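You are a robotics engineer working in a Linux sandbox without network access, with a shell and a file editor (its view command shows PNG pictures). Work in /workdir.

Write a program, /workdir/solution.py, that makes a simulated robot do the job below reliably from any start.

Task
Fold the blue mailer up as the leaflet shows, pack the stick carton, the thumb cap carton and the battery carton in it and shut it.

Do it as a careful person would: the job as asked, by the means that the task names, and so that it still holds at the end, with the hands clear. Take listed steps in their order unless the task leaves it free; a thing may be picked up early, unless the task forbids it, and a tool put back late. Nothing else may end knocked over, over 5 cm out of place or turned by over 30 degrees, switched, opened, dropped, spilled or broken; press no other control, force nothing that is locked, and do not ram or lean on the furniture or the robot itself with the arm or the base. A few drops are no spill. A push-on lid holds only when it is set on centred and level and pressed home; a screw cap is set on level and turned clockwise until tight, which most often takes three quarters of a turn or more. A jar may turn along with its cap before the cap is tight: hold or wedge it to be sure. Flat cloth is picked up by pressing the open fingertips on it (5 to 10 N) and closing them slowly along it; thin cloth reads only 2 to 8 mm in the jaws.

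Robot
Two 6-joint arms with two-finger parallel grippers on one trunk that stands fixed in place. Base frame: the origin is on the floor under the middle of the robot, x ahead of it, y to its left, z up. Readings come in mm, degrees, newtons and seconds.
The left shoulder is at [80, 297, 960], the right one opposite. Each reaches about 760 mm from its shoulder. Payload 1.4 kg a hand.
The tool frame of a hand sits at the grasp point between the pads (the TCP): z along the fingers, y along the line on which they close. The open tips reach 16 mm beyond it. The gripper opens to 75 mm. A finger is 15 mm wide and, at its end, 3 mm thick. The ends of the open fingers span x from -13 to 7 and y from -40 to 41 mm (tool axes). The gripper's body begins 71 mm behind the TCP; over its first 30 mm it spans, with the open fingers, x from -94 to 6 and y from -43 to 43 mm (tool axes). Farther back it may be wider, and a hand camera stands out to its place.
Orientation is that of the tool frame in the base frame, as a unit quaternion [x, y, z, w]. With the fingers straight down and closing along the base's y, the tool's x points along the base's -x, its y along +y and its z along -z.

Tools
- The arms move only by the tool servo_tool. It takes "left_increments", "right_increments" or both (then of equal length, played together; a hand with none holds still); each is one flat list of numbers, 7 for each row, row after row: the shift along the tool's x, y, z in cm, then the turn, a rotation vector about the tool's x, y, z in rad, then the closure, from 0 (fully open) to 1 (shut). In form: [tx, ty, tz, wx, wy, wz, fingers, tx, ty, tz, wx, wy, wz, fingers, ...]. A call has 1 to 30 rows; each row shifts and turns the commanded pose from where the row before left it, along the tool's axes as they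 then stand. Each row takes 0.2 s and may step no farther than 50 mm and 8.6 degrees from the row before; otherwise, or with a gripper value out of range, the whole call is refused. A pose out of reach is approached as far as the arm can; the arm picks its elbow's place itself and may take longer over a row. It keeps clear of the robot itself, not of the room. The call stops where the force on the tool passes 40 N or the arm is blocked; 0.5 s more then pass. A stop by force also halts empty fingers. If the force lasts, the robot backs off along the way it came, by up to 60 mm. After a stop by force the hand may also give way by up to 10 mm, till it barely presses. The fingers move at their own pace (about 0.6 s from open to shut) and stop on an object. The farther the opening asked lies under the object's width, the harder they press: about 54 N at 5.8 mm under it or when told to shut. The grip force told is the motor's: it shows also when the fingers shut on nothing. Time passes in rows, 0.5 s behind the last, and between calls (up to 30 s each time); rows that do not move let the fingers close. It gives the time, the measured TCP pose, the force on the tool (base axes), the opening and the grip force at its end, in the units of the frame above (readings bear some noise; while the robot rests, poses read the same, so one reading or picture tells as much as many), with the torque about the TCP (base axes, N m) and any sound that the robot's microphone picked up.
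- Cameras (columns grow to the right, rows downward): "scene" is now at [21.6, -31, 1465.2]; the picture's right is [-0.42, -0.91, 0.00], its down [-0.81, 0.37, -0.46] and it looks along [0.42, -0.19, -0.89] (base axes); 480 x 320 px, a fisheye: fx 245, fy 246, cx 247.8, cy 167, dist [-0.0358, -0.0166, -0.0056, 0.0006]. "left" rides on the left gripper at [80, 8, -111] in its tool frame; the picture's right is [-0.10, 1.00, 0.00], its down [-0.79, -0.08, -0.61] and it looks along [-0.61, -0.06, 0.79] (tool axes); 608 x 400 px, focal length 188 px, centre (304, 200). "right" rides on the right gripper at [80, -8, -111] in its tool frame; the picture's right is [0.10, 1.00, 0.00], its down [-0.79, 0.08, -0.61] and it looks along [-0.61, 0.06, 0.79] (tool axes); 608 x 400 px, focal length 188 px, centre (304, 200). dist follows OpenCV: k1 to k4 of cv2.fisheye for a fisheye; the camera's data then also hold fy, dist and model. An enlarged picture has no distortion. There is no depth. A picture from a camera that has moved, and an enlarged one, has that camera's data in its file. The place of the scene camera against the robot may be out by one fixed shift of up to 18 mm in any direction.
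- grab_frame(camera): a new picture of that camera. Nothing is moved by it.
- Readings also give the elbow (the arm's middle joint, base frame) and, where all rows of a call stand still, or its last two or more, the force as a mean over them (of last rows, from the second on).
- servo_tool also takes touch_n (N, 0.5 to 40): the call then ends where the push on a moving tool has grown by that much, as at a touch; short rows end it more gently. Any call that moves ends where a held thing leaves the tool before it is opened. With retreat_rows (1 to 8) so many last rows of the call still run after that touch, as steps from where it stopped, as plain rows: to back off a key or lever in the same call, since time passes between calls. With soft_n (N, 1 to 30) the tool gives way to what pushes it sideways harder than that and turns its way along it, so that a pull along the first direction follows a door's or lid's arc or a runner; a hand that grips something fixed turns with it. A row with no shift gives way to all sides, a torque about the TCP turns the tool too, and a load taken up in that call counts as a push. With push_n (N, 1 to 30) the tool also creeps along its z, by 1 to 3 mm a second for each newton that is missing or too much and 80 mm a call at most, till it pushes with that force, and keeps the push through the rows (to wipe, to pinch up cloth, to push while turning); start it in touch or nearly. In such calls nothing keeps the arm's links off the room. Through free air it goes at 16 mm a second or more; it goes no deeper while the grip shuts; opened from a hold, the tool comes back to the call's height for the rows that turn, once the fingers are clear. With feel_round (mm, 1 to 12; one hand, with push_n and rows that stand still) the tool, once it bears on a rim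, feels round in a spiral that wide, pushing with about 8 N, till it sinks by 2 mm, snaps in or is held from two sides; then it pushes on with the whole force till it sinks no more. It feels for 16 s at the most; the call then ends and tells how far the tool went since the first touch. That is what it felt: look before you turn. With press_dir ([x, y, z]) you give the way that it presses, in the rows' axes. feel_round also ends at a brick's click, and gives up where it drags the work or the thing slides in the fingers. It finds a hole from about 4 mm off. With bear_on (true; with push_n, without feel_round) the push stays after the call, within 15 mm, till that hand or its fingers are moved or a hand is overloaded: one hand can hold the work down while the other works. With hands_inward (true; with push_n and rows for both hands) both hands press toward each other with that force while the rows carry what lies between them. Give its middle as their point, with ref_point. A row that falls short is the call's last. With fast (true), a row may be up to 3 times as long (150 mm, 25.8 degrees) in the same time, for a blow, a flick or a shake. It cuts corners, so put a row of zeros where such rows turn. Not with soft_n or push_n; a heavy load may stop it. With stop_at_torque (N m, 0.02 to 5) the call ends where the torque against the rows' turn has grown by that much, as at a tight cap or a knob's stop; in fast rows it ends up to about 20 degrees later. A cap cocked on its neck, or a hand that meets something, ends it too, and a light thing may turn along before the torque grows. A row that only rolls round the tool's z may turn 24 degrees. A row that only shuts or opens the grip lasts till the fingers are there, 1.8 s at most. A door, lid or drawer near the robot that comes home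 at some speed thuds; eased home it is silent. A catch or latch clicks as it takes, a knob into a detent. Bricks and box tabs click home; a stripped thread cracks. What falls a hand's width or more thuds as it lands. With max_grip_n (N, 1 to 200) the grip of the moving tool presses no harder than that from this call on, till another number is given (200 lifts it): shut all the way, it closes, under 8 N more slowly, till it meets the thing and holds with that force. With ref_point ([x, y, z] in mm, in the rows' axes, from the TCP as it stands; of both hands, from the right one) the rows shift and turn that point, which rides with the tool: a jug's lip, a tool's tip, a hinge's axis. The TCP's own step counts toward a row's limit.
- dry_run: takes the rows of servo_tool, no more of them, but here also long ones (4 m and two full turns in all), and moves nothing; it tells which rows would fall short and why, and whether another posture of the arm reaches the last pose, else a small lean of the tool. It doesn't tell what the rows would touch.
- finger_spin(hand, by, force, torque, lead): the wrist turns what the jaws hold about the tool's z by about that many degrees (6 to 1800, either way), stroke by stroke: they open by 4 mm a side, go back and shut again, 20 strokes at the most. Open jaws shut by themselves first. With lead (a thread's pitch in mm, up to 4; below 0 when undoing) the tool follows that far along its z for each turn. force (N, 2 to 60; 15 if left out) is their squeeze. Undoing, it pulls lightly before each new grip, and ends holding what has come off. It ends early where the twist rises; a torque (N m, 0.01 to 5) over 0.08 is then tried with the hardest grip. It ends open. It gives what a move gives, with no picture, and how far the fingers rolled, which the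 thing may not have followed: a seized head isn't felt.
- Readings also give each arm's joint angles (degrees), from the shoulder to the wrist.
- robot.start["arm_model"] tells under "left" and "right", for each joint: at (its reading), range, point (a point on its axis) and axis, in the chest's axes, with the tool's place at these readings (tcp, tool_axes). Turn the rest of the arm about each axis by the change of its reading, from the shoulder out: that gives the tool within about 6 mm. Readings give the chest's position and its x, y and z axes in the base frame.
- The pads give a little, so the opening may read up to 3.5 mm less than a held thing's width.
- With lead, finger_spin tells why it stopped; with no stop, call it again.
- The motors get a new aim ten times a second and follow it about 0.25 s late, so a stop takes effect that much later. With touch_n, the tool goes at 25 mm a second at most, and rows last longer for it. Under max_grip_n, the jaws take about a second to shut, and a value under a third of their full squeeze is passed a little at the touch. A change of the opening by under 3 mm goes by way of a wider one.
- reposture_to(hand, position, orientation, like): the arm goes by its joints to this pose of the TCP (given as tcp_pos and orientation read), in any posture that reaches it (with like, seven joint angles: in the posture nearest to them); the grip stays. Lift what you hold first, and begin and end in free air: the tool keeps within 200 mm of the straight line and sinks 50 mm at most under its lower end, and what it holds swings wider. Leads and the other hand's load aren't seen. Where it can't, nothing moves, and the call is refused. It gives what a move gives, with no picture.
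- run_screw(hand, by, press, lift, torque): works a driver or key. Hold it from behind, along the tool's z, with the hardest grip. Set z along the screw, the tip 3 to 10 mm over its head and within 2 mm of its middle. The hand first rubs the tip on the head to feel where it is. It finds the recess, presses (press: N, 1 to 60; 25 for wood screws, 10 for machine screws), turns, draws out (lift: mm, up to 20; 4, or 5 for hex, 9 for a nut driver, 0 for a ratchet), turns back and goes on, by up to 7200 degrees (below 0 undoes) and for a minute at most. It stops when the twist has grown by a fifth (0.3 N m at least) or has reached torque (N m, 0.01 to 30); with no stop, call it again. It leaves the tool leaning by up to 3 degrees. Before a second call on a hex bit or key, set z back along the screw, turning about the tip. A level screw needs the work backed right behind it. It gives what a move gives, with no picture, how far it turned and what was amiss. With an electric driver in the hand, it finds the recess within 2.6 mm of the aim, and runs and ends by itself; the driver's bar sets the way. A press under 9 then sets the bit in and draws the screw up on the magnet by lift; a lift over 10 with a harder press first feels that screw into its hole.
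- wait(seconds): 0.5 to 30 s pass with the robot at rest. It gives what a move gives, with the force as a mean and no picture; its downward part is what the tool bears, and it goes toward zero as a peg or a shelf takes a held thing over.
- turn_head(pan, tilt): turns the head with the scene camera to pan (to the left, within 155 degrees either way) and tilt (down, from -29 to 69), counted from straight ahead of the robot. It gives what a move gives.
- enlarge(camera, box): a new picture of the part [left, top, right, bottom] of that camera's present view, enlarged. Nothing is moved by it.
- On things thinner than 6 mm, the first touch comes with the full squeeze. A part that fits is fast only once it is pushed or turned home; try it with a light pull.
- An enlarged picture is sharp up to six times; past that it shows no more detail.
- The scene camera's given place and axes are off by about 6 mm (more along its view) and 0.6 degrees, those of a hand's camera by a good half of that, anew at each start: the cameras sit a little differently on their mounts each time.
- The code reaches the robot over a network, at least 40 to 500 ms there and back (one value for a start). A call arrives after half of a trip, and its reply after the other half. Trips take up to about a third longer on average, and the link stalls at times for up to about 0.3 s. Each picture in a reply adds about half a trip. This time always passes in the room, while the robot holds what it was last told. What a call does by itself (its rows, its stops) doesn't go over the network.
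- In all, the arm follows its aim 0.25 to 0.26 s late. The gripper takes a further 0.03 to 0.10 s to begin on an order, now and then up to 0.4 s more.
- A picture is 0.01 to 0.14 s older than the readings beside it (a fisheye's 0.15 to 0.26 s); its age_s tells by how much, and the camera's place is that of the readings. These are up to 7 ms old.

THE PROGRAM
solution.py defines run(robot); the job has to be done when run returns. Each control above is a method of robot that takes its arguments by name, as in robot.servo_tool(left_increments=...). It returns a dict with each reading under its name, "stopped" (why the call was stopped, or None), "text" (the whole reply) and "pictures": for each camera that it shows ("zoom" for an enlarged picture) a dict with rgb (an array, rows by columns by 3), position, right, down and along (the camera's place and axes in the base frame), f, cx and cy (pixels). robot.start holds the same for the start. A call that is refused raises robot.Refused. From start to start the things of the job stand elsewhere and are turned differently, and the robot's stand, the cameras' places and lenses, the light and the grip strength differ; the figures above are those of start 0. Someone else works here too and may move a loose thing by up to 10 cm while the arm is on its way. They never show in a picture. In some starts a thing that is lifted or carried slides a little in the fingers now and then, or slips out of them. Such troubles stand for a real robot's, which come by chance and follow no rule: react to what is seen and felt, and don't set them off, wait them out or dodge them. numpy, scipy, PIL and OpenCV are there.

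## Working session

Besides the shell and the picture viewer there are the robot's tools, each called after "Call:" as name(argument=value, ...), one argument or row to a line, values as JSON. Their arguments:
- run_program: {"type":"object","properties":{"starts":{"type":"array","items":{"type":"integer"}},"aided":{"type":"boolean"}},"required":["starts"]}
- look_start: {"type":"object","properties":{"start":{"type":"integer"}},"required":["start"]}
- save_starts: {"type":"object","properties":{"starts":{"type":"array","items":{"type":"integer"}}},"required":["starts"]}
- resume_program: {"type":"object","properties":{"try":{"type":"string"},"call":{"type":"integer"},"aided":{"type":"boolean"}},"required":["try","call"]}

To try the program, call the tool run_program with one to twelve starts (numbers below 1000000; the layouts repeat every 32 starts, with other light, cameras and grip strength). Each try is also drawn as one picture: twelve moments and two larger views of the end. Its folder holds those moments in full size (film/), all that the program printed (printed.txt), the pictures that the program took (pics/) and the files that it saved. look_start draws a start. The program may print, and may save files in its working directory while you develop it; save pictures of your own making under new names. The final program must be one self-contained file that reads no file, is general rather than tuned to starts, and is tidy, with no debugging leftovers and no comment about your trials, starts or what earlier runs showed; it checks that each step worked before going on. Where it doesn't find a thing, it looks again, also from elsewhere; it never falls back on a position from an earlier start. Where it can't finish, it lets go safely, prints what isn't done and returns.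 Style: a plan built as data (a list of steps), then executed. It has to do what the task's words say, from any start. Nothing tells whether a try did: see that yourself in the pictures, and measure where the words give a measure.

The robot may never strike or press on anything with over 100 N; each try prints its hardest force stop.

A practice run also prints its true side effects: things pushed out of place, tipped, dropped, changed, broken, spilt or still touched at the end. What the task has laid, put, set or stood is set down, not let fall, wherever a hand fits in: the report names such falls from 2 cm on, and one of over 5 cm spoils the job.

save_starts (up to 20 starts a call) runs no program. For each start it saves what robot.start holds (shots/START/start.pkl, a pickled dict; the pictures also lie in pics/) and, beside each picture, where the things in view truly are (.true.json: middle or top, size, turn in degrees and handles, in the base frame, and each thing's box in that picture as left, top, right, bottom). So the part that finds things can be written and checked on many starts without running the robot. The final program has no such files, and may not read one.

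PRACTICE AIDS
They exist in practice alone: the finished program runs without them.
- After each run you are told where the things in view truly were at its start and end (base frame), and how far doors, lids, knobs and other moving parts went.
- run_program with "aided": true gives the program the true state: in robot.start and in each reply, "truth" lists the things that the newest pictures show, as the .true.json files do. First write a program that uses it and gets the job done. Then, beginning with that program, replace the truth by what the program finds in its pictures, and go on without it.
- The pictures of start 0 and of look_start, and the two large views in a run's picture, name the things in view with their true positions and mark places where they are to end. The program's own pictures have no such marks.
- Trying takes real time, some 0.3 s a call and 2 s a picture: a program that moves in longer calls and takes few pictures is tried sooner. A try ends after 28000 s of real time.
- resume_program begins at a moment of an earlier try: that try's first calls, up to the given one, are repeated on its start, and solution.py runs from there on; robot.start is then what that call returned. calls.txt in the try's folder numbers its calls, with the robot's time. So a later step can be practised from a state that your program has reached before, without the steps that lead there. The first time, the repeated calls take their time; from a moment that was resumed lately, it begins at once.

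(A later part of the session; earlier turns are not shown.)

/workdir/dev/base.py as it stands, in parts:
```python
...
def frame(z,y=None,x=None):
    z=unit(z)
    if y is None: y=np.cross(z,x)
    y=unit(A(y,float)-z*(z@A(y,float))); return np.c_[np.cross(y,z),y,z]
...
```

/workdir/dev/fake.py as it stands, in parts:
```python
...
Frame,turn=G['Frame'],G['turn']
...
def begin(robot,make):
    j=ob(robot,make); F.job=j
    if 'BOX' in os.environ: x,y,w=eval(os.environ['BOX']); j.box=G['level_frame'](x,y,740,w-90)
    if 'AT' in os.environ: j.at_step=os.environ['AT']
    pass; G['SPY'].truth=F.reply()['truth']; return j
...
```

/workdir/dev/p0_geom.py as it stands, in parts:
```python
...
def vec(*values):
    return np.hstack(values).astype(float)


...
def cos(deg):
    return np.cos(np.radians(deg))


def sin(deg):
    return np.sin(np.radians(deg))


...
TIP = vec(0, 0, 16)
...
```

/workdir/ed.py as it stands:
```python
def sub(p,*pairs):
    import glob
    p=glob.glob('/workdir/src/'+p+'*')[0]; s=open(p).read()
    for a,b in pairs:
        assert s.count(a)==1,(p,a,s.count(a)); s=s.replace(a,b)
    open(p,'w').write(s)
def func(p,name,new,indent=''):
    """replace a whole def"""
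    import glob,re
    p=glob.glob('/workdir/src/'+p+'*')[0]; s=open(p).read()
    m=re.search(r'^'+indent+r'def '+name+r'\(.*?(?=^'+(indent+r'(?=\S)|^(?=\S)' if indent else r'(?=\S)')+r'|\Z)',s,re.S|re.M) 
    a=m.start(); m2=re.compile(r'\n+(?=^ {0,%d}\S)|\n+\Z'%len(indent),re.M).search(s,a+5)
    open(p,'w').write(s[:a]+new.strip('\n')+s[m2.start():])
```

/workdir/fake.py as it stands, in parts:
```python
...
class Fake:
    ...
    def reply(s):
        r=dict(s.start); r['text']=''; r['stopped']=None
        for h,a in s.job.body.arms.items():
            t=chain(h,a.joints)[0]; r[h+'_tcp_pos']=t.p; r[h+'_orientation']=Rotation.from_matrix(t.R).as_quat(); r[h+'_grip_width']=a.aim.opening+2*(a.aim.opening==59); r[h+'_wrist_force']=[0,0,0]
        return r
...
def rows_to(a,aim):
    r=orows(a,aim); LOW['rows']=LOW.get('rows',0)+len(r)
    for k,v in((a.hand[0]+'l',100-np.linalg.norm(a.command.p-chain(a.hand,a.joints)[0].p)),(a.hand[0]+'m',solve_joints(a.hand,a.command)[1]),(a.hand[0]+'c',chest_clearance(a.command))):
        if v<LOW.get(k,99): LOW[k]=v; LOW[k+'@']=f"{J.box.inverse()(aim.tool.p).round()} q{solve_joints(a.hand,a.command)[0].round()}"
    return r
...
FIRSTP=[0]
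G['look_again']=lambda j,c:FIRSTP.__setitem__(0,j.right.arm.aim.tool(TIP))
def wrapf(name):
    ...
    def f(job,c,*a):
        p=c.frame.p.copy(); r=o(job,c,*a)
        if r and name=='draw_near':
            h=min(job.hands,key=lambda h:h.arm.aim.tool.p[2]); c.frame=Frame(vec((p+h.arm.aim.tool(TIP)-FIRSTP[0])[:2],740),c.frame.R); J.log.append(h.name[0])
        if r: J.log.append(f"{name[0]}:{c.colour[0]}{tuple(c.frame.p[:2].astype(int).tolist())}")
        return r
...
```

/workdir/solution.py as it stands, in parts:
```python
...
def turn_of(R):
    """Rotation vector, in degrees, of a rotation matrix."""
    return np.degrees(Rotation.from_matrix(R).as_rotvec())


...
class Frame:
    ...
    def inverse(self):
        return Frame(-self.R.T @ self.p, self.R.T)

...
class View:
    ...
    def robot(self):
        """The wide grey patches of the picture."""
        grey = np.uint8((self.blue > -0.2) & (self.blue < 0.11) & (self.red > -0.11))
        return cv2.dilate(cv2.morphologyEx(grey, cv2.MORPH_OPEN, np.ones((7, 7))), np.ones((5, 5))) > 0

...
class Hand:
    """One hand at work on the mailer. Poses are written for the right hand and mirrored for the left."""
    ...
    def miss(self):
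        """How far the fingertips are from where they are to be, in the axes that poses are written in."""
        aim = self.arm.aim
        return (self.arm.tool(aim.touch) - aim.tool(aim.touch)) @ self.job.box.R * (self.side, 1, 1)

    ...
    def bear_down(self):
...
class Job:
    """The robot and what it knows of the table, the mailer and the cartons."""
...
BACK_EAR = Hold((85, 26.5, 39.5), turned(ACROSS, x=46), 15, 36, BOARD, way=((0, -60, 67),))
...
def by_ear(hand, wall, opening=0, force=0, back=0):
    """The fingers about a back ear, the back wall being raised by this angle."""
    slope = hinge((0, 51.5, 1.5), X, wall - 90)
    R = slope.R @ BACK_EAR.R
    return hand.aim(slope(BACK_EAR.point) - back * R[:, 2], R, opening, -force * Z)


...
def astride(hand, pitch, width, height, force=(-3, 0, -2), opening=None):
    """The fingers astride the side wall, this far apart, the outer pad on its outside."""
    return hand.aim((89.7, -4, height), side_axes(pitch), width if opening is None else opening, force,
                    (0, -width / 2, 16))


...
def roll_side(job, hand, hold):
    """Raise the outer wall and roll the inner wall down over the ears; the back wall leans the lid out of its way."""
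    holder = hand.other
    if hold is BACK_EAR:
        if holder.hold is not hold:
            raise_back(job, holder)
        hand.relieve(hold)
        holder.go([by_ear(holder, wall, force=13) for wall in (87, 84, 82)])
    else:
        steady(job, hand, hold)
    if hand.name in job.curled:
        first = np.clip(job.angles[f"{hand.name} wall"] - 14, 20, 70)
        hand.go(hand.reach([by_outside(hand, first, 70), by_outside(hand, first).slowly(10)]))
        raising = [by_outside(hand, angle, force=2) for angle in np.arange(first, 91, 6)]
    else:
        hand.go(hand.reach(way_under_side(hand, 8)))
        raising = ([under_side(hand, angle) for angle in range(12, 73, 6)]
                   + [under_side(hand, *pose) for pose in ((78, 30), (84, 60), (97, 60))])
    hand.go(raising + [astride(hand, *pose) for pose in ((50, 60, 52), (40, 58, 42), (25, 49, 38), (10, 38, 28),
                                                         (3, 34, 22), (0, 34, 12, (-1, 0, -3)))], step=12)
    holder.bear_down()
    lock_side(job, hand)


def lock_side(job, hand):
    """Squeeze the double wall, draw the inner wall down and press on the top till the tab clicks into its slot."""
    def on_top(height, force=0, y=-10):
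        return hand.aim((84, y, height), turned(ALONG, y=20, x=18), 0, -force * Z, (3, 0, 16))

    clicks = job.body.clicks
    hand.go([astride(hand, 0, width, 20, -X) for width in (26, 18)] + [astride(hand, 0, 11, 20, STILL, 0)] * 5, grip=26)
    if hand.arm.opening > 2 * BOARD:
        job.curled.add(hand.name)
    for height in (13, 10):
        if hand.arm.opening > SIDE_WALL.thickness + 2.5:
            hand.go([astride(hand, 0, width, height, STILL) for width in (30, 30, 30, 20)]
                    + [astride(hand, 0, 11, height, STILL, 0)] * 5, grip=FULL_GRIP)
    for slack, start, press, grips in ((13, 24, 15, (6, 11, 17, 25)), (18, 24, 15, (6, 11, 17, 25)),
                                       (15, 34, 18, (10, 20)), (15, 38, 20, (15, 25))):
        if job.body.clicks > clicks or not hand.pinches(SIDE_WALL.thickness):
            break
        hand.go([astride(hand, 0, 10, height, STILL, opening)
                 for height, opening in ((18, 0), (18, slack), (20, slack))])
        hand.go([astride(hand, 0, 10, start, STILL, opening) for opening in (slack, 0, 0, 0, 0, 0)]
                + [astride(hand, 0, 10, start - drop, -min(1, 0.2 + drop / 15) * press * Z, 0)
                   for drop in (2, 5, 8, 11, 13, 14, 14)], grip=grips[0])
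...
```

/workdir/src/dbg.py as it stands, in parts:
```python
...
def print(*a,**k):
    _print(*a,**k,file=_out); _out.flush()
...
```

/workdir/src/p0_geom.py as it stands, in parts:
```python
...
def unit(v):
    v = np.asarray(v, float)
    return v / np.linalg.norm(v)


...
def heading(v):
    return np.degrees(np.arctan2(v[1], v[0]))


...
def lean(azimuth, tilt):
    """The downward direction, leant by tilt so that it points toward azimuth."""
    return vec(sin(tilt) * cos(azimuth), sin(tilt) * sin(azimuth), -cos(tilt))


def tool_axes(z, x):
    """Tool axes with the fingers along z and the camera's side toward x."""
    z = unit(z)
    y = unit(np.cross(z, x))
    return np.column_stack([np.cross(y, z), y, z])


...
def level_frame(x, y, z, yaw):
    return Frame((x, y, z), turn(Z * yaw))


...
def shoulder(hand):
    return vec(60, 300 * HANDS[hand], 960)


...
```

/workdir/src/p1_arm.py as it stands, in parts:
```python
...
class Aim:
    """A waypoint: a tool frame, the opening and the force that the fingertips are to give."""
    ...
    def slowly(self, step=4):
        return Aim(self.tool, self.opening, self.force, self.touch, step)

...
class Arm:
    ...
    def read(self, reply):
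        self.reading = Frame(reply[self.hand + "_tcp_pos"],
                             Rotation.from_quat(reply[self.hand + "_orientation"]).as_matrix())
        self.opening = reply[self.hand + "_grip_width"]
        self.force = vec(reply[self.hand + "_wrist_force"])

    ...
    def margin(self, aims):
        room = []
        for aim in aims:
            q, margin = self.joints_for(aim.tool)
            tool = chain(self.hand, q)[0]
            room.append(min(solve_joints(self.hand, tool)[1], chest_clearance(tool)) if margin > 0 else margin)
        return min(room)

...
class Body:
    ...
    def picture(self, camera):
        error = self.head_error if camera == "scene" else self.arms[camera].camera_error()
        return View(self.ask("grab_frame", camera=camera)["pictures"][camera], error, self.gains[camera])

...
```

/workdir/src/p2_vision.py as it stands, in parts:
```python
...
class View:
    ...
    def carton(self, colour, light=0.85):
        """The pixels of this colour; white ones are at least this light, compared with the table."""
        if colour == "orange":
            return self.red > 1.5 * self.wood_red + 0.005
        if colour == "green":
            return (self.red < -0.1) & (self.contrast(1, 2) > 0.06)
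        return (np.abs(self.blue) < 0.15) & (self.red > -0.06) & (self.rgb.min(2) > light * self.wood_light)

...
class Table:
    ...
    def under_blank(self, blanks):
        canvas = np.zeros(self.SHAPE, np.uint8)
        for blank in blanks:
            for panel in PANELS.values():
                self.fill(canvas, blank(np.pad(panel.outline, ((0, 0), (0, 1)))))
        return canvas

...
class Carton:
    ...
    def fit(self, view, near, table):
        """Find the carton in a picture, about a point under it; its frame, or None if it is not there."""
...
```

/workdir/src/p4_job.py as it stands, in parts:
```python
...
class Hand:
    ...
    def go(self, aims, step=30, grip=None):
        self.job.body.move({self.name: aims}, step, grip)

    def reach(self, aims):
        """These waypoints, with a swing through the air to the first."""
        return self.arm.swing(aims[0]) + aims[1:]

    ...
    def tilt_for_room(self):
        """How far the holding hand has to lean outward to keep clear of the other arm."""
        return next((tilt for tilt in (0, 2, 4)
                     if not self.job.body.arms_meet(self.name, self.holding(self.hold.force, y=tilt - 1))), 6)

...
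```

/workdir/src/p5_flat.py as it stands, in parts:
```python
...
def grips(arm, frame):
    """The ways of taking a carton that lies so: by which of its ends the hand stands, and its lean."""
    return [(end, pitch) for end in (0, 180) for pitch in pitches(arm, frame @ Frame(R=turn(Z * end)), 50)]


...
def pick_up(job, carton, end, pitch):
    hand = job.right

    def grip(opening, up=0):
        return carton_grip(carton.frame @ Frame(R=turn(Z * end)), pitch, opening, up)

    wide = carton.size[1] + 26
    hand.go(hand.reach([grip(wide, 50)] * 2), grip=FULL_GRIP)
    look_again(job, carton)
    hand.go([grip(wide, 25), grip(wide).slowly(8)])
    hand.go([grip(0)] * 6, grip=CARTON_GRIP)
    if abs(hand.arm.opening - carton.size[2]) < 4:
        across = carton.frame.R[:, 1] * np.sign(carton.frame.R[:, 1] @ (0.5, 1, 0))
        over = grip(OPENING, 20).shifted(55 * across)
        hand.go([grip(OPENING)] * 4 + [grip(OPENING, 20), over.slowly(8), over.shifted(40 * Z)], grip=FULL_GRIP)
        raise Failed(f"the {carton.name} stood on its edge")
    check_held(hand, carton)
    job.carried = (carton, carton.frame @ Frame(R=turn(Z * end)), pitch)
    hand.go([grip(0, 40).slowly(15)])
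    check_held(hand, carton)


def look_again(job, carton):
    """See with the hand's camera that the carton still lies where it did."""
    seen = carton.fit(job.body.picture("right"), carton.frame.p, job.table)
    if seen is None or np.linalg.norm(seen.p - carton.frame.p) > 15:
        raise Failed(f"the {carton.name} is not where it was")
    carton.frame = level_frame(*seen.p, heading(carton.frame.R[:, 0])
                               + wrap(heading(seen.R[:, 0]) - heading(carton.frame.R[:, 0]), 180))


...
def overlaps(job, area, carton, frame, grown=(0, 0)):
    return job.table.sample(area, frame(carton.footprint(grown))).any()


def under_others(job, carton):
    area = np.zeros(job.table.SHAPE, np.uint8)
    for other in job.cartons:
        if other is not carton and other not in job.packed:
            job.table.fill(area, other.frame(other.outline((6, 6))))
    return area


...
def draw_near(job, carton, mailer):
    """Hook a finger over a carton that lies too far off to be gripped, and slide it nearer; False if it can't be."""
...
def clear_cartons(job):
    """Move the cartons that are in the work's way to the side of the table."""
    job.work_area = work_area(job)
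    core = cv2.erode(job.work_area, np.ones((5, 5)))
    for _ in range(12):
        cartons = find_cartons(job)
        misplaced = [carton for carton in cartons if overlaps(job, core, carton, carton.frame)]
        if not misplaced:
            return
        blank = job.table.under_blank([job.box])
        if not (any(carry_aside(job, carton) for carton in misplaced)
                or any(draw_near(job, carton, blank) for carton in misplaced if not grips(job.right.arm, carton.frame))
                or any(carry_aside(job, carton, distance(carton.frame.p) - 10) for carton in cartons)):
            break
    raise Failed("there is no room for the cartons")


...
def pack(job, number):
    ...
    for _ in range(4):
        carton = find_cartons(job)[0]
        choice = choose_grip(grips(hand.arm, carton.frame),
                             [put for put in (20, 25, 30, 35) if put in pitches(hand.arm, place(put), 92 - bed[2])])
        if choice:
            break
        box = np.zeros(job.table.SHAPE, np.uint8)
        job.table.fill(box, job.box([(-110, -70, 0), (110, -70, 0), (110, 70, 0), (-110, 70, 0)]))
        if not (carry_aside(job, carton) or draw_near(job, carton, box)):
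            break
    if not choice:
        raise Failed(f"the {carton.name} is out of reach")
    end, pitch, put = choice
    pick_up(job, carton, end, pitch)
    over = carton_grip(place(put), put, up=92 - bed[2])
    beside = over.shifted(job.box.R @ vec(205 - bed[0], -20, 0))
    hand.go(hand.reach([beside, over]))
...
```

View /workdir/x18.png

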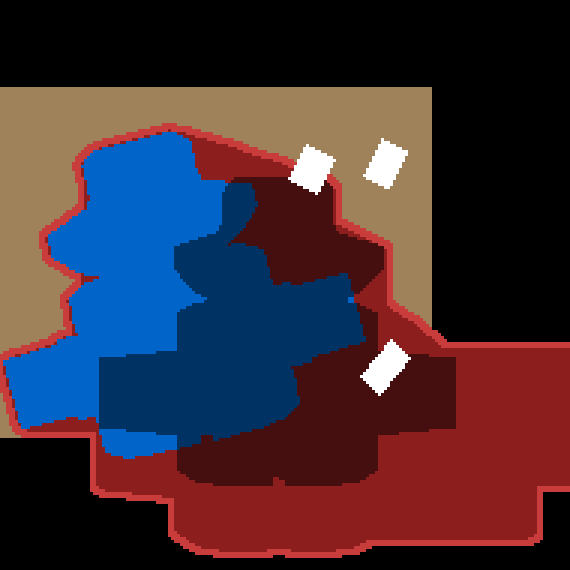

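```bash
cd /workdir && python3 - <<'E'
from ed import *
func('p5','draw_near','''def draw_near(job, carton, mailer, hands):
    """Slide a carton that lies too far off to be gripped nearer to the right hand; False if it can't be.

    A finger hooks over its far edge or, where none reaches so far, presses on its top."""
    start = carton.frame
    away = heading(start.p - shoulder("right"))
    barred = under_others(job, carton) | mailer | 1 - job.table.top
    shifts = [length * vec(cos(away + aside), sin(away + aside), 0) for length in range(-50, -240, -15)
              for aside in (0, 15, -15, 30, -30, 45, 60)]
    for shift in shifts:
        if grips(job.right.arm, Frame(start.p + 0.8 * shift, start.R)) and not any(
                overlaps(job, barred, carton, Frame(start.p + share * shift, start.R)) for share in (0.4, 0.7, 1)):
            break
    else:
        return False

    def touching(hand, beyond, tilt, share=0.0, force=0, up=0):
        out = heading(start.p - shoulder(hand.name))
        outward = lean(out, 90)
        edge = (carton.size[:2] / 2 / np.maximum(np.abs(outward @ carton.frame.R)[:2], 0.01)).min()
        sunk = max(0, beyond) * cos(tilt + 13) / sin(tilt + 13)
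        point = carton.frame.p + (edge + beyond) * outward + share * shift + Z * (carton.size[2] - sunk + up)
        return Aim(Frame(point, tool_axes(lean(out, tilt), lean(out - 90 * hand.side, 90))) @ Frame(-TIP), 0,
                   force * (0.4 * unit(shift) - Z))

    spots = [(job.right, 15)] + [(hand, beyond) for hand in hands for beyond in (-16, -24)]
    poses = [(hand, beyond, tilt) for hand, beyond in spots for tilt in range(42, 64, 3)
             if hand.arm.margin([touching(hand, beyond, tilt, up=up) for up in (0, 45)]) > (4 if beyond > 0 else 7)]
    if not poses:
        return False
    hand, beyond, _ = pose = poses[0]
    stroke, press = (1, 3) if beyond > 0 else (min(1, 55 / np.linalg.norm(shift)), 5)
    hand.go(hand.reach([touching(*pose, up=45)] * 2))
    look_again(hand, carton)
    hand.go([touching(*pose, up=12), touching(*pose).slowly(), touching(*pose, 0, press)]
            + [touching(*pose, share, press).slowly(10) for share in (0.05, stroke)]
            + [touching(*pose, stroke)] * 2 + [touching(*pose, stroke - 0.05, up=55)])
    return True
''')
sub('p5',('''    look_again(job, carton)
    hand.go([grip(wide, 25)''','''    look_again(hand, carton)
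    hand.go([grip(wide, 25)'''),('def look_again(job, carton):','def look_again(hand, carton):'),
('carton.fit(job.body.picture("right"), carton.frame.p, job.table)','carton.fit(hand.job.body.picture(hand.name), carton.frame.p, hand.job.table)'),
('''                or any(draw_near(job, carton, blank) for carton in misplaced if not grips(job.right.arm, carton.frame))
''','''                or any(draw_near(job, carton, blank, job.hands) for carton in misplaced
                       if not grips(job.right.arm, carton.frame))
'''),('draw_near(job, carton, box))','draw_near(job, carton, box, [hand]))'))
E
sed -i "s/G\['look_again'\]=lambda j,c:FIRSTP.__setitem__(0,j.right.arm.aim.tool(TIP))/G['look_again']=lambda h,c:FIRSTP.__setitem__(0,h.arm.aim.tool(TIP))/" fake.py
grep -n "def fit" -A32 src/p2_vision.py | tail -40; (timeout 100 python3 fake.py 18 -a -w & timeout 100 python3 fake.py 17 4 -a & timeout 100 python3 fake.py 0 23 -a & wait); nproc
```

```text
282-            return blank, np.zeros((6, 6)), 0
283-        moves = [axis for axis in np.eye(3)] + [np.cross(axis, placed - blank.p) / 100 for axis in np.eye(3)]
284-        J = np.column_stack([((view.project(placed + 0.1 * m) - pixels) * out).sum(1) * 10 for m in moves])
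285-        change = np.zeros(6)
286-        for _ in range(6):
287-            weight = found / (1 + ((miss - J @ change) / max(0.5, reach / 6)) ** 2)
288-            information = (J.T * weight) @ J
289-            change = np.linalg.solve(information + np.eye(6) * 0.003 * reach, (J.T * weight) @ miss)
290-        blank = Frame(blank.p + change[:3], turn(np.degrees(change[3:] / 100)) @ blank.R)
291-    return blank, information, int((found & (np.abs(miss - J @ change) < 1)).sum())
292-
293-
294-class Table:
295-    """The table top as a map seen from above, in square cells."""
296-
297-    CELL, CORNER, SHAPE = 4, vec(100, -500), (225, 300)
298-
299-    def __init__(self, height):
300-        self.height = height
301-        cells = np.moveaxis(np.indices(self.SHAPE), 0, -1)
302-        self.points = np.dstack([self.CORNER + self.CELL * cells, np.full(self.SHAPE, height)])
303-        self.top, self.front, self.right = None, None, None
--
380:    def fit(self, view, near, table):
381-        """Find the carton in a picture, about a point under it; its frame, or None if it is not there."""
382-        own = cv2.morphologyEx(np.uint8(view.carton(self.colour, 0.5)), cv2.MORPH_CLOSE, np.ones((7, 7))) > 0
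383-        telling = table.behind(view) if self.colour == "white" else np.ones(own.shape, bool)
384-        weights = np.where(own, telling, -1.0 * (view.wood() | (view.blue > 0.15))).astype(np.float32)
385-
386-        def mask(values):
387-            canvas = np.zeros(own.shape, np.float32)
388-            pixels = (view.project(self.corners(level_frame(*values[:2], near[2], values[2]))) - 0.5) * 16
389-            return cv2.fillConvexPoly(canvas, cv2.convexHull(np.int32(np.clip(pixels, -1e5, 1e5))), 1, shift=4)
390-
391-        best, top = max((climb(lambda values: np.vdot(mask(values), weights), (*near[:2], yaw), (10, 10, 12), 5)
392-                         for yaw in (0, 45, 90, 135)), key=lambda found: found[1])
393-        needed = 0.45 * np.vdot(mask(best), 0.3 + 0.7 * telling)
394-        return level_frame(*best[:2], near[2], best[2]) if top > needed > 0 else None
395-
396-
17 6 raise the front wall 97 arms=16 [8, 8]release
17 15 roll the left wall over 231 arms=17 [34, 34]bear_down
17 23 fold the tuck flap 149 arms=11 [8, 19]fold_tuck
17 c:w(514, -108) r d:o(582, 5) c:o(586, -108) | |
4 6 raise the front wall 95 arms=16 [8, 8]release
4 15 roll the left wall over 227 arms=17 [34, 34]bear_down
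4 23 fold the tuck flap 149 arms=11 [8, 19]fold_tuck
4 c:o(514, -168) r d:g(571, -75) c:g(580, -168) r d:w(612, 12) c:w(646, -168) | |
0 6 raise the front wall 95 arms=15 [8, 8]release
0 15 roll the left wall over 227 arms=17 [34, 34]bear_down
0 23 fold the tuck flap 149 arms=11 [8, 19]fold_tuck
0 c:o(518, -224) c:w(512, -164) | | r d:g(571, -96)
23 6 raise the front wall 95 arms=16 [8, 8]release
23 15 roll the left wall over 227 arms=17 [34, 34]bear_down
23 23 fold the tuck flap 149 arms=11 [8, 19]fold_tuck
23 c:w(514, -260) | | r d:g(618, -160)
18 FAILED clear the cartons away there is no room for the cartons
18 6 raise the front wall 96 arms=16 [8, 8]raise_front
18 9 fold the right back ear in 68 card=0 right right wing pt[-97.  43. -55.] tip[65. 31. 33.] fold_ear
18 11 fold the left back ear in 106 card=0 left left wing pt[-97. -43. -55.] tip[-65.  31.  33.] fold_ear
18 15 roll the left wall over 227 card=0 right lid pt[-90.  20. -53.] tip[85. 31. 42.] roll_side
18 21 pack the second carton 231 card=3 right right wall pt[ 105.   22. -141.] tip[244. 114.  32.] pick_up
18 FAILED pack the third carton the thumb cap carton is out of reach
18 23 fold the tuck flap 140 rm=2 [107. 117. 242.] q[ 15.  53.  28.  83.  47. -70.] arms=11 [8, 19]fold_tuck
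18 c:o(586, -94) | | r d:w(692, -59) r d:w(634, -81)
2
```

```bash
cd /workdir && cat > x19.py <<'E'
import sys; sys.argv=['fake.py','18','0:1']
exec(open('fake.py').read())
c=J.cartons[1]; start=c.frame; away=heading(start.p-shoulder('right'))
J.cartons[0].frame=level_frame(586,-94,740,180)
barred=G['under_others'](J,c)|J.table.under_blank([J.box])|1-J.table.top
for length in range(-50,-240,-30):
    print(length,[(aside,len(grips(J.right.arm,Frame(start.p+.8*length*vec(cos(away+aside),sin(away+aside),0),start.R))),any(overlaps(J,barred,c,Frame(start.p+s*length*vec(cos(away+aside),sin(away+aside),0),start.R)) for s in(.4,.7,1))) for aside in(0,-15,-30,30)])
hand=J.left
out=heading(c.frame.p-shoulder(hand.name)); outward=lean(out,90); edge=26
for sg in(1,-1):
  for beyond in (-16,-24):
    print(sg,beyond,[round(hand.arm.margin([Aim(Frame(c.frame.p+(edge+beyond)*outward+Z*(16+up),tool_axes(lean(out,tilt),lean(out+90*sg,90)))@Frame(-TIP)) for up in(0,45)])) for tilt in(48,54,57,60,63)])
E
python3 x19.py
```

```text
18
-50 [(0, 0, False), (-15, 0, False), (-30, 0, False), (30, 0, True)]
-80 [(0, 0, False), (-15, 0, False), (-30, 0, False), (30, 0, True)]
-110 [(0, 0, False), (-15, 0, False), (-30, 0, False), (30, 0, True)]
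-140 [(0, 0, True), (-15, 0, True), (-30, 0, True), (30, 0, True)]
-170 [(0, 0, True), (-15, 0, True), (-30, 0, True), (30, 0, True)]
-200 [(0, 1, True), (-15, 0, True), (-30, 0, True), (30, 0, True)]
-230 [(0, 4, True), (-15, 2, True), (-30, 0, True), (30, 3, True)]
1 -16 [-3, 4, 7, 10, 12]
1 -24 [1, 8, 11, 14, 16]
-1 -16 [-3, 4, 7, 10, 12]
-1 -24 [1, 8, 11, 14, 16]
```

```bash
cd /workdir && cp keep/src_109/p5_flat.py src/p5_flat.py && sed -i "s/G\['look_again'\]=lambda h,c:FIRSTP.__setitem__(0,h.arm.aim.tool(TIP))/G['look_again']=lambda j,c:FIRSTP.__setitem__(0,j.right.arm.aim.tool(TIP))/" fake.py
for f in src/p[0-9]*; do diff keep/src_109/$(basename $f) $f; done
grep -l "meet the other" runs/*/log.txt | tail; for f in $(grep -l "meet the other" runs/{9,10}[0-9]_*/log.txt); do echo $f; grep -A1 "meet the other" $f | cut -c1-200 | head -4; done
cat src/p[0-9]* > solution.py && cat >> solution.py <<'E'


def run(robot):
    job = Job(robot)
    job.box = level_frame(408, 7, 740, -82)
    R, L = job.right, job.left
    job.look = lambda *a: None
    R.begin(BACK_EAR)
    was = by_ear(R, 82)
    R.anchor = R.arm.tool @ (job.box.inverse() @ was.tool).inverse()
    R.arm.aim = by_ear(R, 82, force=13)
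    R.arm.rows_to(R.arm.aim)
    was = astride(L, 0, 34, 12, (-1, 0, -3))
    job.box = L.arm.tool @ (job.box.inverse() @ was.tool).inverse()
    L.arm.aim = astride(L, 0, 34, 12, (-1, 0, -3))
    L.arm.rows_to(L.arm.aim)
    tilt = R.tilt_for_room()
    print("tilt", tilt)
    R.bear_down(tilt)
    lock_side(job, L)
    print("clicks", job.body.clicks)
    robot.grab_frame(camera="scene")
E
```

```text
3a4
> import copy
121a122,125
> def increments(rows):
>     return {hand + "_increments": [float(v) for row in played for v in row] for hand, played in rows.items()}
> 
> 
177,179c181,182
<             self.call("servo_tool", **({"max_grip_n": grip} if grip else {}), **{
<                 hand + "_increments": [float(v) for row in played[first:first + 30] for v in row]
<                 for hand, played in rows.items()})
---
>             self.call("servo_tool", **({"max_grip_n": grip} if grip else {}),
>                       **increments({hand: played[first:first + 30] for hand, played in rows.items()}))
183a187,191
> 
>     def arms_meet(self, hand, aim):
>         """Ask the robot whether this arm would meet the other on its way to a waypoint."""
>         rows = copy.copy(self.arms[hand]).rows_to(aim)
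>         return "meet the other arm" in self.ask("dry_run", **increments({hand: rows}))["text"]
114c114,119
<     def bear_down(self):
---
>     def tilt_for_room(self):
>         """How far the holding hand has to lean outward to keep clear of the other arm."""
>         return next((tilt for tilt in (0, 2, 4)
>                      if not self.job.body.arms_meet(self.name, self.holding(self.hold.force, y=tilt - 1))), 6)
> 
>     def bear_down(self, tilt=0):
118c123
<         self.go([self.holding(self.hold.force)])
---
>         self.go([self.holding(self.hold.force, y=tilt)])
299c299
<     holder.bear_down()
---
>     holder.bear_down(holder.tilt_for_room())
runs/101_start0/log.txt
runs/101_start22/log.txt
runs/101_start3/log.txt
runs/101_start0/log.txt
   >> 302 right hand out of reach, approached as far as the arm can: row 12 (row 12: the arm would meet the other arm; short by 20
  ! failed 302 a pose was out of reach ['pack:1269', '_go3:1885'] M(390,92,22) 
   >> 303 right hand out of reach, approached as far as the arm can: row 4 (row 4: the arm would meet the other arm; short by 13.0
   >> 303 heard: thud
runs/101_start22/log.txt
   >> 307 right hand out of reach, approached as far as the arm can: row 12 (row 12: the arm would meet the other arm; short by 15
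  ! failed 307 a pose was out of reach ['pack:1269', '_go3:1885'] M(392,91,22) 
   >> 308 right hand out of reach, approached as far as the arm can: row 4 (row 4: the arm would meet the other arm; short by 13.0
   >> 308 heard: thud
runs/101_start3/log.txt
   >> 262 right hand out of reach, approached as far as the arm can: row 10 (row 10: the arm would meet the other arm; short by 11
  ! failed 262 a pose was out of reach ['roll_side:1540', '_go3:1885'] M(389,12,-1) RBE=90 RIW=66 ROW=90 RWT=91
grep: runs/9[0-9]_*/log.txt: No such file or directory
```

Call:
resume_program(
  try="109_start163",
  call=213,
  aided=true,
)

```text
start 163: the program ran to its end; ended at 649 s after 26 calls; force stops 0; side effects: spares box right back ear is still touched; picture: runs/113_start163/film.png
truly, at the start (base frame, mm): blue mailer middle [429.0, 134.0, 741.0], turned -85.0 degrees; stick carton middle [584.0, -113.0, 748.0], turned 144.0 degrees; blue mailer inside top [433.0, 134.0, 743.0], turned -85.0 degrees; thumb cap carton middle [436.0, -159.0, 748.0], turned -103.0 degrees; battery carton middle [299.0, -177.0, 748.0], turned -157.0 degrees; blue mailer front wall middle [343.0, 126.0, 741.0], turned to 0.0 degrees (shut 90.0, open 0.0); blue mailer right inner wall middle [447.0, -66.0, 741.0], turned to -0.0 degrees (shut 90.0, open 0.0); blue mailer left front ear middle [334.0, 233.0, 741.0], turned to -0.0 degrees (shut 90.0, open 0.0); blue mailer right wall top middle [444.0, -28.0, 741.0], turned to -0.0 degrees (shut 90.0, open 0.0); blue mailer right front ear middle [354.0, 19.0, 741.0], turned to -0.0 degrees (shut 90.0, open 0.0); blue mailer left outer wall middle [418.0, 257.0, 741.0], turned to -0.0 degrees (shut 90.0,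 open 0.0); blue mailer right outer wall middle [440.0, 11.0, 741.0], turned to -0.0 degrees (shut 90.0, open 0.0); blue mailer left wall top middle [414.0, 296.0, 741.0], turned to -0.0 degrees (shut 90.0, open 0.0); blue mailer left inner wall middle [411.0, 334.0, 741.0], turned to -0.0 degrees (shut 90.0, open 0.0); blue mailer back wall middle [516.0, 142.0, 741.0], turned to -0.0 degrees (shut 90.0, open 0.0); blue mailer left back ear middle [504.0, 249.0, 741.0], turned to 0.0 degrees (shut 90.0, open 0.0)
truly, at the end (base frame, mm): blue mailer middle [411.0, 13.0, 744.0], turned -85.0 degrees; stick carton middle [531.0, -121.0, 748.0], turned 179.0 degrees; blue mailer inside top [415.0, 14.0, 745.0], turned -85.0 degrees; thumb cap carton middle [573.0, -201.0, 748.0], turned -180.0 degrees; battery carton middle [514.0, -202.0, 748.0], turned -178.0 degrees; blue mailer right back ear middle [446.0, -69.0, 775.0], turned to 92.5 degrees (shut 90.0, open 0.0); blue mailer right front ear middle [389.0, -73.0, 776.0], turned to 92.8 degrees (shut 90.0, open 0.0); blue mailer left inner wall middle [402.0, 111.0, 815.0], turned to 65.5 degrees (shut 90.0, open 0.0); blue mailer right outer wall middle [421.0, -110.0, 742.0], turned to 1.6 degrees (shut 90.0, open 0.0); blue mailer left lid wing middle [452.0, 118.0, 866.0], turned to -1.3 degrees (shut 90.0, open 0.0); blue mailer left wall top middle [399.0, 146.0, 804.0], turned to 51.6 degrees (shut 90.0, open 0.0); blue mailer left front ear middle [375.0, 95.0, 780.0], turned to 88.9 degrees (shut 90.0, open 0.0); blue mailer right lid wing middle [469.0, -88.0, 861.0], turned to 0.7 degrees (shut 90.0, open 0.0); blue mailer right wall top middle [425.0, -149.0, 742.0], turned to 0.7 degrees (shut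 90.0, open 0.0); blue mailer back wall middle [461.0, 17.0, 779.0], turned to 91.5 degrees (shut 90.0, open 0.0); blue mailer left back ear middle [431.0, 101.0, 779.0], turned to 87.3 degrees (shut 90.0, open 0.0)
truly, parts that move: blue mailer front wall turns from 90 (shut) to 0 (open) degrees: 0 at the start, 0 to 90.1 on the way, 90 at the end; blue mailer right inner wall turns from 90 (shut) to 0 (open) degrees: -0 at the start, -0 to -0 on the way, -0 at the end; blue mailer left front ear turns from 90 (shut) to 0 (open) degrees: -0 at the start, -0 to 92 on the way, 88.9 at the end; blue mailer right wall top turns from 90 (shut) to 0 (open) degrees: -0 at the start, -0 to 0.9 on the way, 0.7 at the end; blue mailer right front ear turns from 90 (shut) to 0 (open) degrees: -0 at the start, -0 to 96.5 on the way, 92.8 at the end; blue mailer left outer wall turns from 90 (shut) to 0 (open) degrees: -0 at the start, -0 to 90.4 on the way, 49.1 at the end; blue mailer right outer wall turns from 90 (shut) to 0 (open) degrees: -0 at the start, -0 to 2.2 on the way, 1.6 at the end; blue mailer left wall top turns from 90 (shut) to 0 (open) degrees: -0 at the start, -0 to 90.9 on the way, 51.6 at the end
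tilt 4
clicks 0
```

```bash
cd /workdir && cat src/p[0-9]* > solution.py && python3 -m py_compile solution.py && python3 unused.py; awk 'length>120' solution.py | wc -l; md5sum solution.py
```

```text
unused def run
undefined set()
0
45dff23e85c5f8f3ef41d7b2fe84b68b  solution.py
```

```bash
cd /workdir && python3 - <<'E'
from ed import *
sub('p6',('''    holder.bear_down(holder.tilt_for_room())
    lock_side(job, hand)''','''    lock_side(job, hand)'''),
('''    clicks = job.body.clicks
    hand.go([astride(hand, 0, width, 20, -X)''','''    holder, clicks = hand.other, job.body.clicks
    tilt = holder.tilt_for_room()
    holder.bear_down(tilt)
    hand.go([astride(hand, 0, width, 20, -X)'''),
('''    for slack, start, press, grips in''','''    if tilt:
        holder.bear_down(holder.tilt_for_room())
    for slack, start, press, grips in'''))
E
cat > probe.txt <<'E'


def run(robot):
    job = Job(robot)
    job.box = level_frame(408, 7, 740, -82)
    R, L = job.right, job.left
    job.look = lambda *a: None
    R.begin(BACK_EAR)
    was = by_ear(R, 82)
    R.anchor = R.arm.tool @ (job.box.inverse() @ was.tool).inverse()
    R.arm.aim = by_ear(R, 82, force=13)
    R.arm.rows_to(R.arm.aim)
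    was = astride(L, 0, 34, 12, (-1, 0, -3))
    job.box = L.arm.tool @ (job.box.inverse() @ was.tool).inverse()
    print("box", job.box.p.round(), turn_of(job.box.R @ level_frame(408, 7, 740, -82).R.T).round(1))
    L.arm.aim = astride(L, 0, 34, 12, (-1, 0, -3))
    L.arm.rows_to(L.arm.aim)
    go, down = Hand.go, Hand.bear_down
    def spy(h, *a, **k):
        go(h, *a, **k)
        T = {t["name"]: t for t in job.body.reply.get("truth") or []}
        print(h.name[0], round(h.arm.opening, 1), h.miss().round(), job.body.clicks, [(n[12:], round(t["now"])) for n, t in T.items() if "now" in t and ("left" in n and "wall" in n or "back wall" in n)], T.get("blue mailer", {}).get("tilt"))
    def spy2(h, tilt=0):
        print("tilt", tilt); down(h, tilt)
    Hand.go, Hand.bear_down = spy, spy2
    lock_side(job, L)
    print("clicks", job.body.clicks)
    robot.grab_frame(camera="scene")
E
cat src/p[0-9]* probe.txt > solution.py
```

```text
(no output)
```

Call:
resume_program(
  try="109_start163",
  call=213,
  aided=true,
)

```text
start 163: the program ran to its end; ended at 620 s after 14 calls; force stops 0; side effects: spares box right back ear is still touched; picture: runs/114_start163/film.png
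truly, at the start (base frame, mm): blue mailer middle [429.0, 134.0, 741.0], turned -85.0 degrees; stick carton middle [584.0, -113.0, 748.0], turned 144.0 degrees; blue mailer inside top [433.0, 134.0, 743.0], turned -85.0 degrees; thumb cap carton middle [436.0, -159.0, 748.0], turned -103.0 degrees; battery carton middle [299.0, -177.0, 748.0], turned -157.0 degrees; blue mailer front wall middle [343.0, 126.0, 741.0], turned to 0.0 degrees (shut 90.0, open 0.0); blue mailer right inner wall middle [447.0, -66.0, 741.0], turned to -0.0 degrees (shut 90.0, open 0.0); blue mailer left front ear middle [334.0, 233.0, 741.0], turned to -0.0 degrees (shut 90.0, open 0.0); blue mailer right wall top middle [444.0, -28.0, 741.0], turned to -0.0 degrees (shut 90.0, open 0.0); blue mailer right front ear middle [354.0, 19.0, 741.0], turned to -0.0 degrees (shut 90.0, open 0.0); blue mailer left outer wall middle [418.0, 257.0, 741.0], turned to -0.0 degrees (shut 90.0, open 0.0); blue mailer right outer wall middle [440.0, 11.0, 741.0], turned to -0.0 degrees (shut 90.0, open 0.0); blue mailer left wall top middle [414.0, 296.0, 741.0], turned to -0.0 degrees (shut 90.0, open 0.0); blue mailer left inner wall middle [411.0, 334.0, 741.0], turned to -0.0 degrees (shut 90.0, open 0.0); blue mailer back wall middle [516.0, 142.0, 741.0], turned to -0.0 degrees (shut 90.0, open 0.0); blue mailer left back ear middle [504.0, 249.0, 741.0], turned to 0.0 degrees (shut 90.0, open 0.0)
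truly, at the end (base frame, mm): blue mailer middle [411.0, 9.0, 742.0], turned -83.0 degrees; stick carton middle [531.0, -121.0, 748.0], turned 179.0 degrees; blue mailer inside top [415.0, 10.0, 743.0], turned -83.0 degrees; thumb cap carton middle [573.0, -201.0, 748.0], turned -180.0 degrees; battery carton middle [514.0, -202.0, 748.0], turned -178.0 degrees; blue mailer right back ear middle [449.0, -69.0, 775.0], turned to 96.1 degrees (shut 90.0, open 0.0); blue mailer right front ear middle [392.0, -76.0, 776.0], turned to 96.5 degrees (shut 90.0, open 0.0); blue mailer left wall top middle [401.0, 94.0, 813.0], turned to 87.5 degrees (shut 90.0, open 0.0); blue mailer left lid wing middle [449.0, 118.0, 862.0], turned to -1.4 degrees (shut 90.0, open 0.0); blue mailer right outer wall middle [426.0, -114.0, 742.0], turned to 0.5 degrees (shut 90.0, open 0.0); blue mailer left inner wall middle [401.0, 90.0, 778.0], turned to 91.9 degrees (shut 90.0, open 0.0); blue mailer left outer wall middle [400.0, 97.0, 777.0], turned to 89.7 degrees (shut 90.0, open 0.0); blue mailer right lid wing middle [473.0, -87.0, 862.0], turned to 0.7 degrees (shut 90.0, open 0.0); blue mailer back wall middle [461.0, 15.0, 777.0], turned to 91.1 degrees (shut 90.0, open 0.0); blue mailer left front ear middle [372.0, 90.0, 776.0], turned to 89.5 degrees (shut 90.0, open 0.0); blue mailer right wall top middle [430.0, -152.0, 742.0], turned to 0.8 degrees (shut 90.0, open 0.0)
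truly, parts that move: blue mailer front wall turns from 90 (shut) to 0 (open) degrees: 0 at the start, 0 to 90.1 on the way, 90 at the end; blue mailer right inner wall turns from 90 (shut) to 0 (open) degrees: -0 at the start, -0 to -0 on the way, -0 at the end; blue mailer left front ear turns from 90 (shut) to 0 (open) degrees: -0 at the start, -0 to 92 on the way, 89.5 at the end; blue mailer right wall top turns from 90 (shut) to 0 (open) degrees: -0 at the start, -0 to 0.9 on the way, 0.8 at the end; blue mailer right front ear turns from 90 (shut) to 0 (open) degrees: -0 at the start, -0 to 96.5 on the way, 96.5 at the end; blue mailer left outer wall turns from 90 (shut) to 0 (open) degrees: -0 at the start, -0 to 90.4 on the way, 89.7 at the end; blue mailer right outer wall turns from 90 (shut) to 0 (open) degrees: -0 at the start, -0 to 1.2 on the way, 0.5 at the end; blue mailer left wall top turns from 90 (shut) to 0 (open) degrees: -0 at the start, -0 to 91 on the way, 87.5 at the end
box [410.   5. 743.] [ 0.3 -2.1 -6.5]
tilt 4
r 2.2 [ 1. -0.  2.] 0 [('left inner wall', 69), ('left outer wall', 90), ('left wall top', 91), ('back wall', 91)] 0
l 13.3 [ 1.  1. -3.] 0 [('left outer wall', 90), ('left inner wall', 108), ('left wall top', 70), ('back wall', 91)] 1
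l 8.7 [ 1. 10.  4.] 0 [('left outer wall', 90), ('left inner wall', 112), ('left wall top', 69), ('back wall', 91)] 0
tilt 0
r 2.2 [ 1. -2.  0.] 0 [('left outer wall', 90), ('left inner wall', 112), ('left wall top', 68), ('back wall', 91)] 0
l 13.3 [-1.  9. -2.] 0 [('left outer wall', 90), ('left inner wall', 108), ('left wall top', 69), ('back wall', 91)] 0
l 10.2 [ 2.  2. -0.] 1 [('left outer wall', 90), ('left inner wall', 91), ('left wall top', 89), ('back wall', 91)] 0
l 25.4 [ 3. -2. -6.] 1 [('left wall top', 88), ('left inner wall', 92), ('left outer wall', 90), ('back wall', 91)] 0
l 0.0 [ 2.  1. -4.] 1 [('left wall top', 88), ('left inner wall', 92), ('left outer wall', 90), ('back wall', 91)] 0
clicks 1
```

```bash
cd /workdir && cp keep/solution_109.py solution.py; cat runs/114_start163/printed.txt
```

```text
box [410.   5. 743.] [ 0.3 -2.1 -6.5]
tilt 4
r 2.2 [ 1. -0.  2.] 0 [('left inner wall', 69), ('left outer wall', 90), ('left wall top', 91), ('back wall', 91)] 0
l 13.3 [ 1.  1. -3.] 0 [('left outer wall', 90), ('left inner wall', 108), ('left wall top', 70), ('back wall', 91)] 1
l 8.7 [ 1. 10.  4.] 0 [('left outer wall', 90), ('left inner wall', 112), ('left wall top', 69), ('back wall', 91)] 0
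tilt 0
r 2.2 [ 1. -2.  0.] 0 [('left outer wall', 90), ('left inner wall', 112), ('left wall top', 68), ('back wall', 91)] 0
l 13.3 [-1.  9. -2.] 0 [('left outer wall', 90), ('left inner wall', 108), ('left wall top', 69), ('back wall', 91)] 0
l 10.2 [ 2.  2. -0.] 1 [('left outer wall', 90), ('left inner wall', 91), ('left wall top', 89), ('back wall', 91)] 0
l 25.4 [ 3. -2. -6.] 1 [('left wall top', 88), ('left inner wall', 92), ('left outer wall', 90), ('back wall', 91)] 0
l 0.0 [ 2.  1. -4.] 1 [('left wall top', 88), ('left inner wall', 92), ('left outer wall', 90), ('back wall', 91)] 0
clicks 1
```

```bash
cd /workdir && cat src/p[0-9]* > solution.py && python3 -m py_compile solution.py && python3 unused.py; awk 'length>120' solution.py | wc -l; cp solution.py keep/solution_115.py; rm -rf keep/src_115; cp -r src keep/src_115; diff keep/solution_109.py solution.py; sed -n '/^def lock_side/,/^def open_wide/p' solution.py | head -26; md5sum solution.py
```

```text
unused def run
undefined set()
0
3a4
> import copy
277a279,282
> def increments(rows):
>     return {hand + "_increments": [float(v) for row in played for v in row] for hand, played in rows.items()}
> 
> 
333,335c338,339
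<             self.call("servo_tool", **({"max_grip_n": grip} if grip else {}), **{
<                 hand + "_increments": [float(v) for row in played[first:first + 30] for v in row]
<                 for hand, played in rows.items()})
---
>             self.call("servo_tool", **({"max_grip_n": grip} if grip else {}),
>                       **increments({hand: played[first:first + 30] for hand, played in rows.items()}))
340a345,349
>     def arms_meet(self, hand, aim):
>         """Ask the robot whether this arm would meet the other on its way to a waypoint."""
>         rows = copy.copy(self.arms[hand]).rows_to(aim)
>         return "meet the other arm" in self.ask("dry_run", **increments({hand: rows}))["text"]
> 
934c943,948
<     def bear_down(self):
---
>     def tilt_for_room(self):
>         """How far the holding hand has to lean outward to keep clear of the other arm."""
>         return next((tilt for tilt in (0, 2, 4)
>                      if not self.job.body.arms_meet(self.name, self.holding(self.hold.force, y=tilt - 1))), 6)
> 
>     def bear_down(self, tilt=0):
938c952
<         self.go([self.holding(self.hold.force)])
---
>         self.go([self.holding(self.hold.force, y=tilt)])
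1700d1713
<     holder.bear_down()
1709c1722,1724
<     clicks = job.body.clicks
---
>     holder, clicks = hand.other, job.body.clicks
>     tilt = holder.tilt_for_room()
>     holder.bear_down(tilt)
1716a1732,1733
>     if tilt:
>         holder.bear_down(holder.tilt_for_room())
def lock_side(job, hand):
    """Squeeze the double wall, draw the inner wall down and press on the top till the tab clicks into its slot."""
    def on_top(height, force=0, y=-10):
        return hand.aim((84, y, height), turned(ALONG, y=20, x=18), 0, -force * Z, (3, 0, 16))

    holder, clicks = hand.other, job.body.clicks
    tilt = holder.tilt_for_room()
    holder.bear_down(tilt)
    hand.go([astride(hand, 0, width, 20, -X) for width in (26, 18)] + [astride(hand, 0, 11, 20, STILL, 0)] * 5, grip=26)
    if hand.arm.opening > 2 * BOARD:
        job.curled.add(hand.name)
    for height in (13, 10):
        if hand.arm.opening > SIDE_WALL.thickness + 2.5:
            hand.go([astride(hand, 0, width, height, STILL) for width in (30, 30, 30, 20)]
                    + [astride(hand, 0, 11, height, STILL, 0)] * 5, grip=FULL_GRIP)
    if tilt:
        holder.bear_down(holder.tilt_for_room())
    for slack, start, press, grips in ((13, 24, 15, (6, 11, 17, 25)), (18, 24, 15, (6, 11, 17, 25)),
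                                       (15, 34, 18, (10, 20)), (15, 38, 20, (15, 25))):
        if job.body.clicks > clicks or not hand.pinches(SIDE_WALL.thickness):
            break
        hand.go([astride(hand, 0, 10, height, STILL, opening)
                 for height, opening in ((18, 0), (18, slack), (20, slack))])
        hand.go([astride(hand, 0, 10, start, STILL, opening) for opening in (slack, 0, 0, 0, 0, 0)]
                + [astride(hand, 0, 10, start - drop, -min(1, 0.2 + drop / 15) * press * Z, 0)
                   for drop in (2, 5, 8, 11, 13, 14, 14)], grip=grips[0])
58775c5b740397ec996a5dd7fcb465d8  solution.py
```

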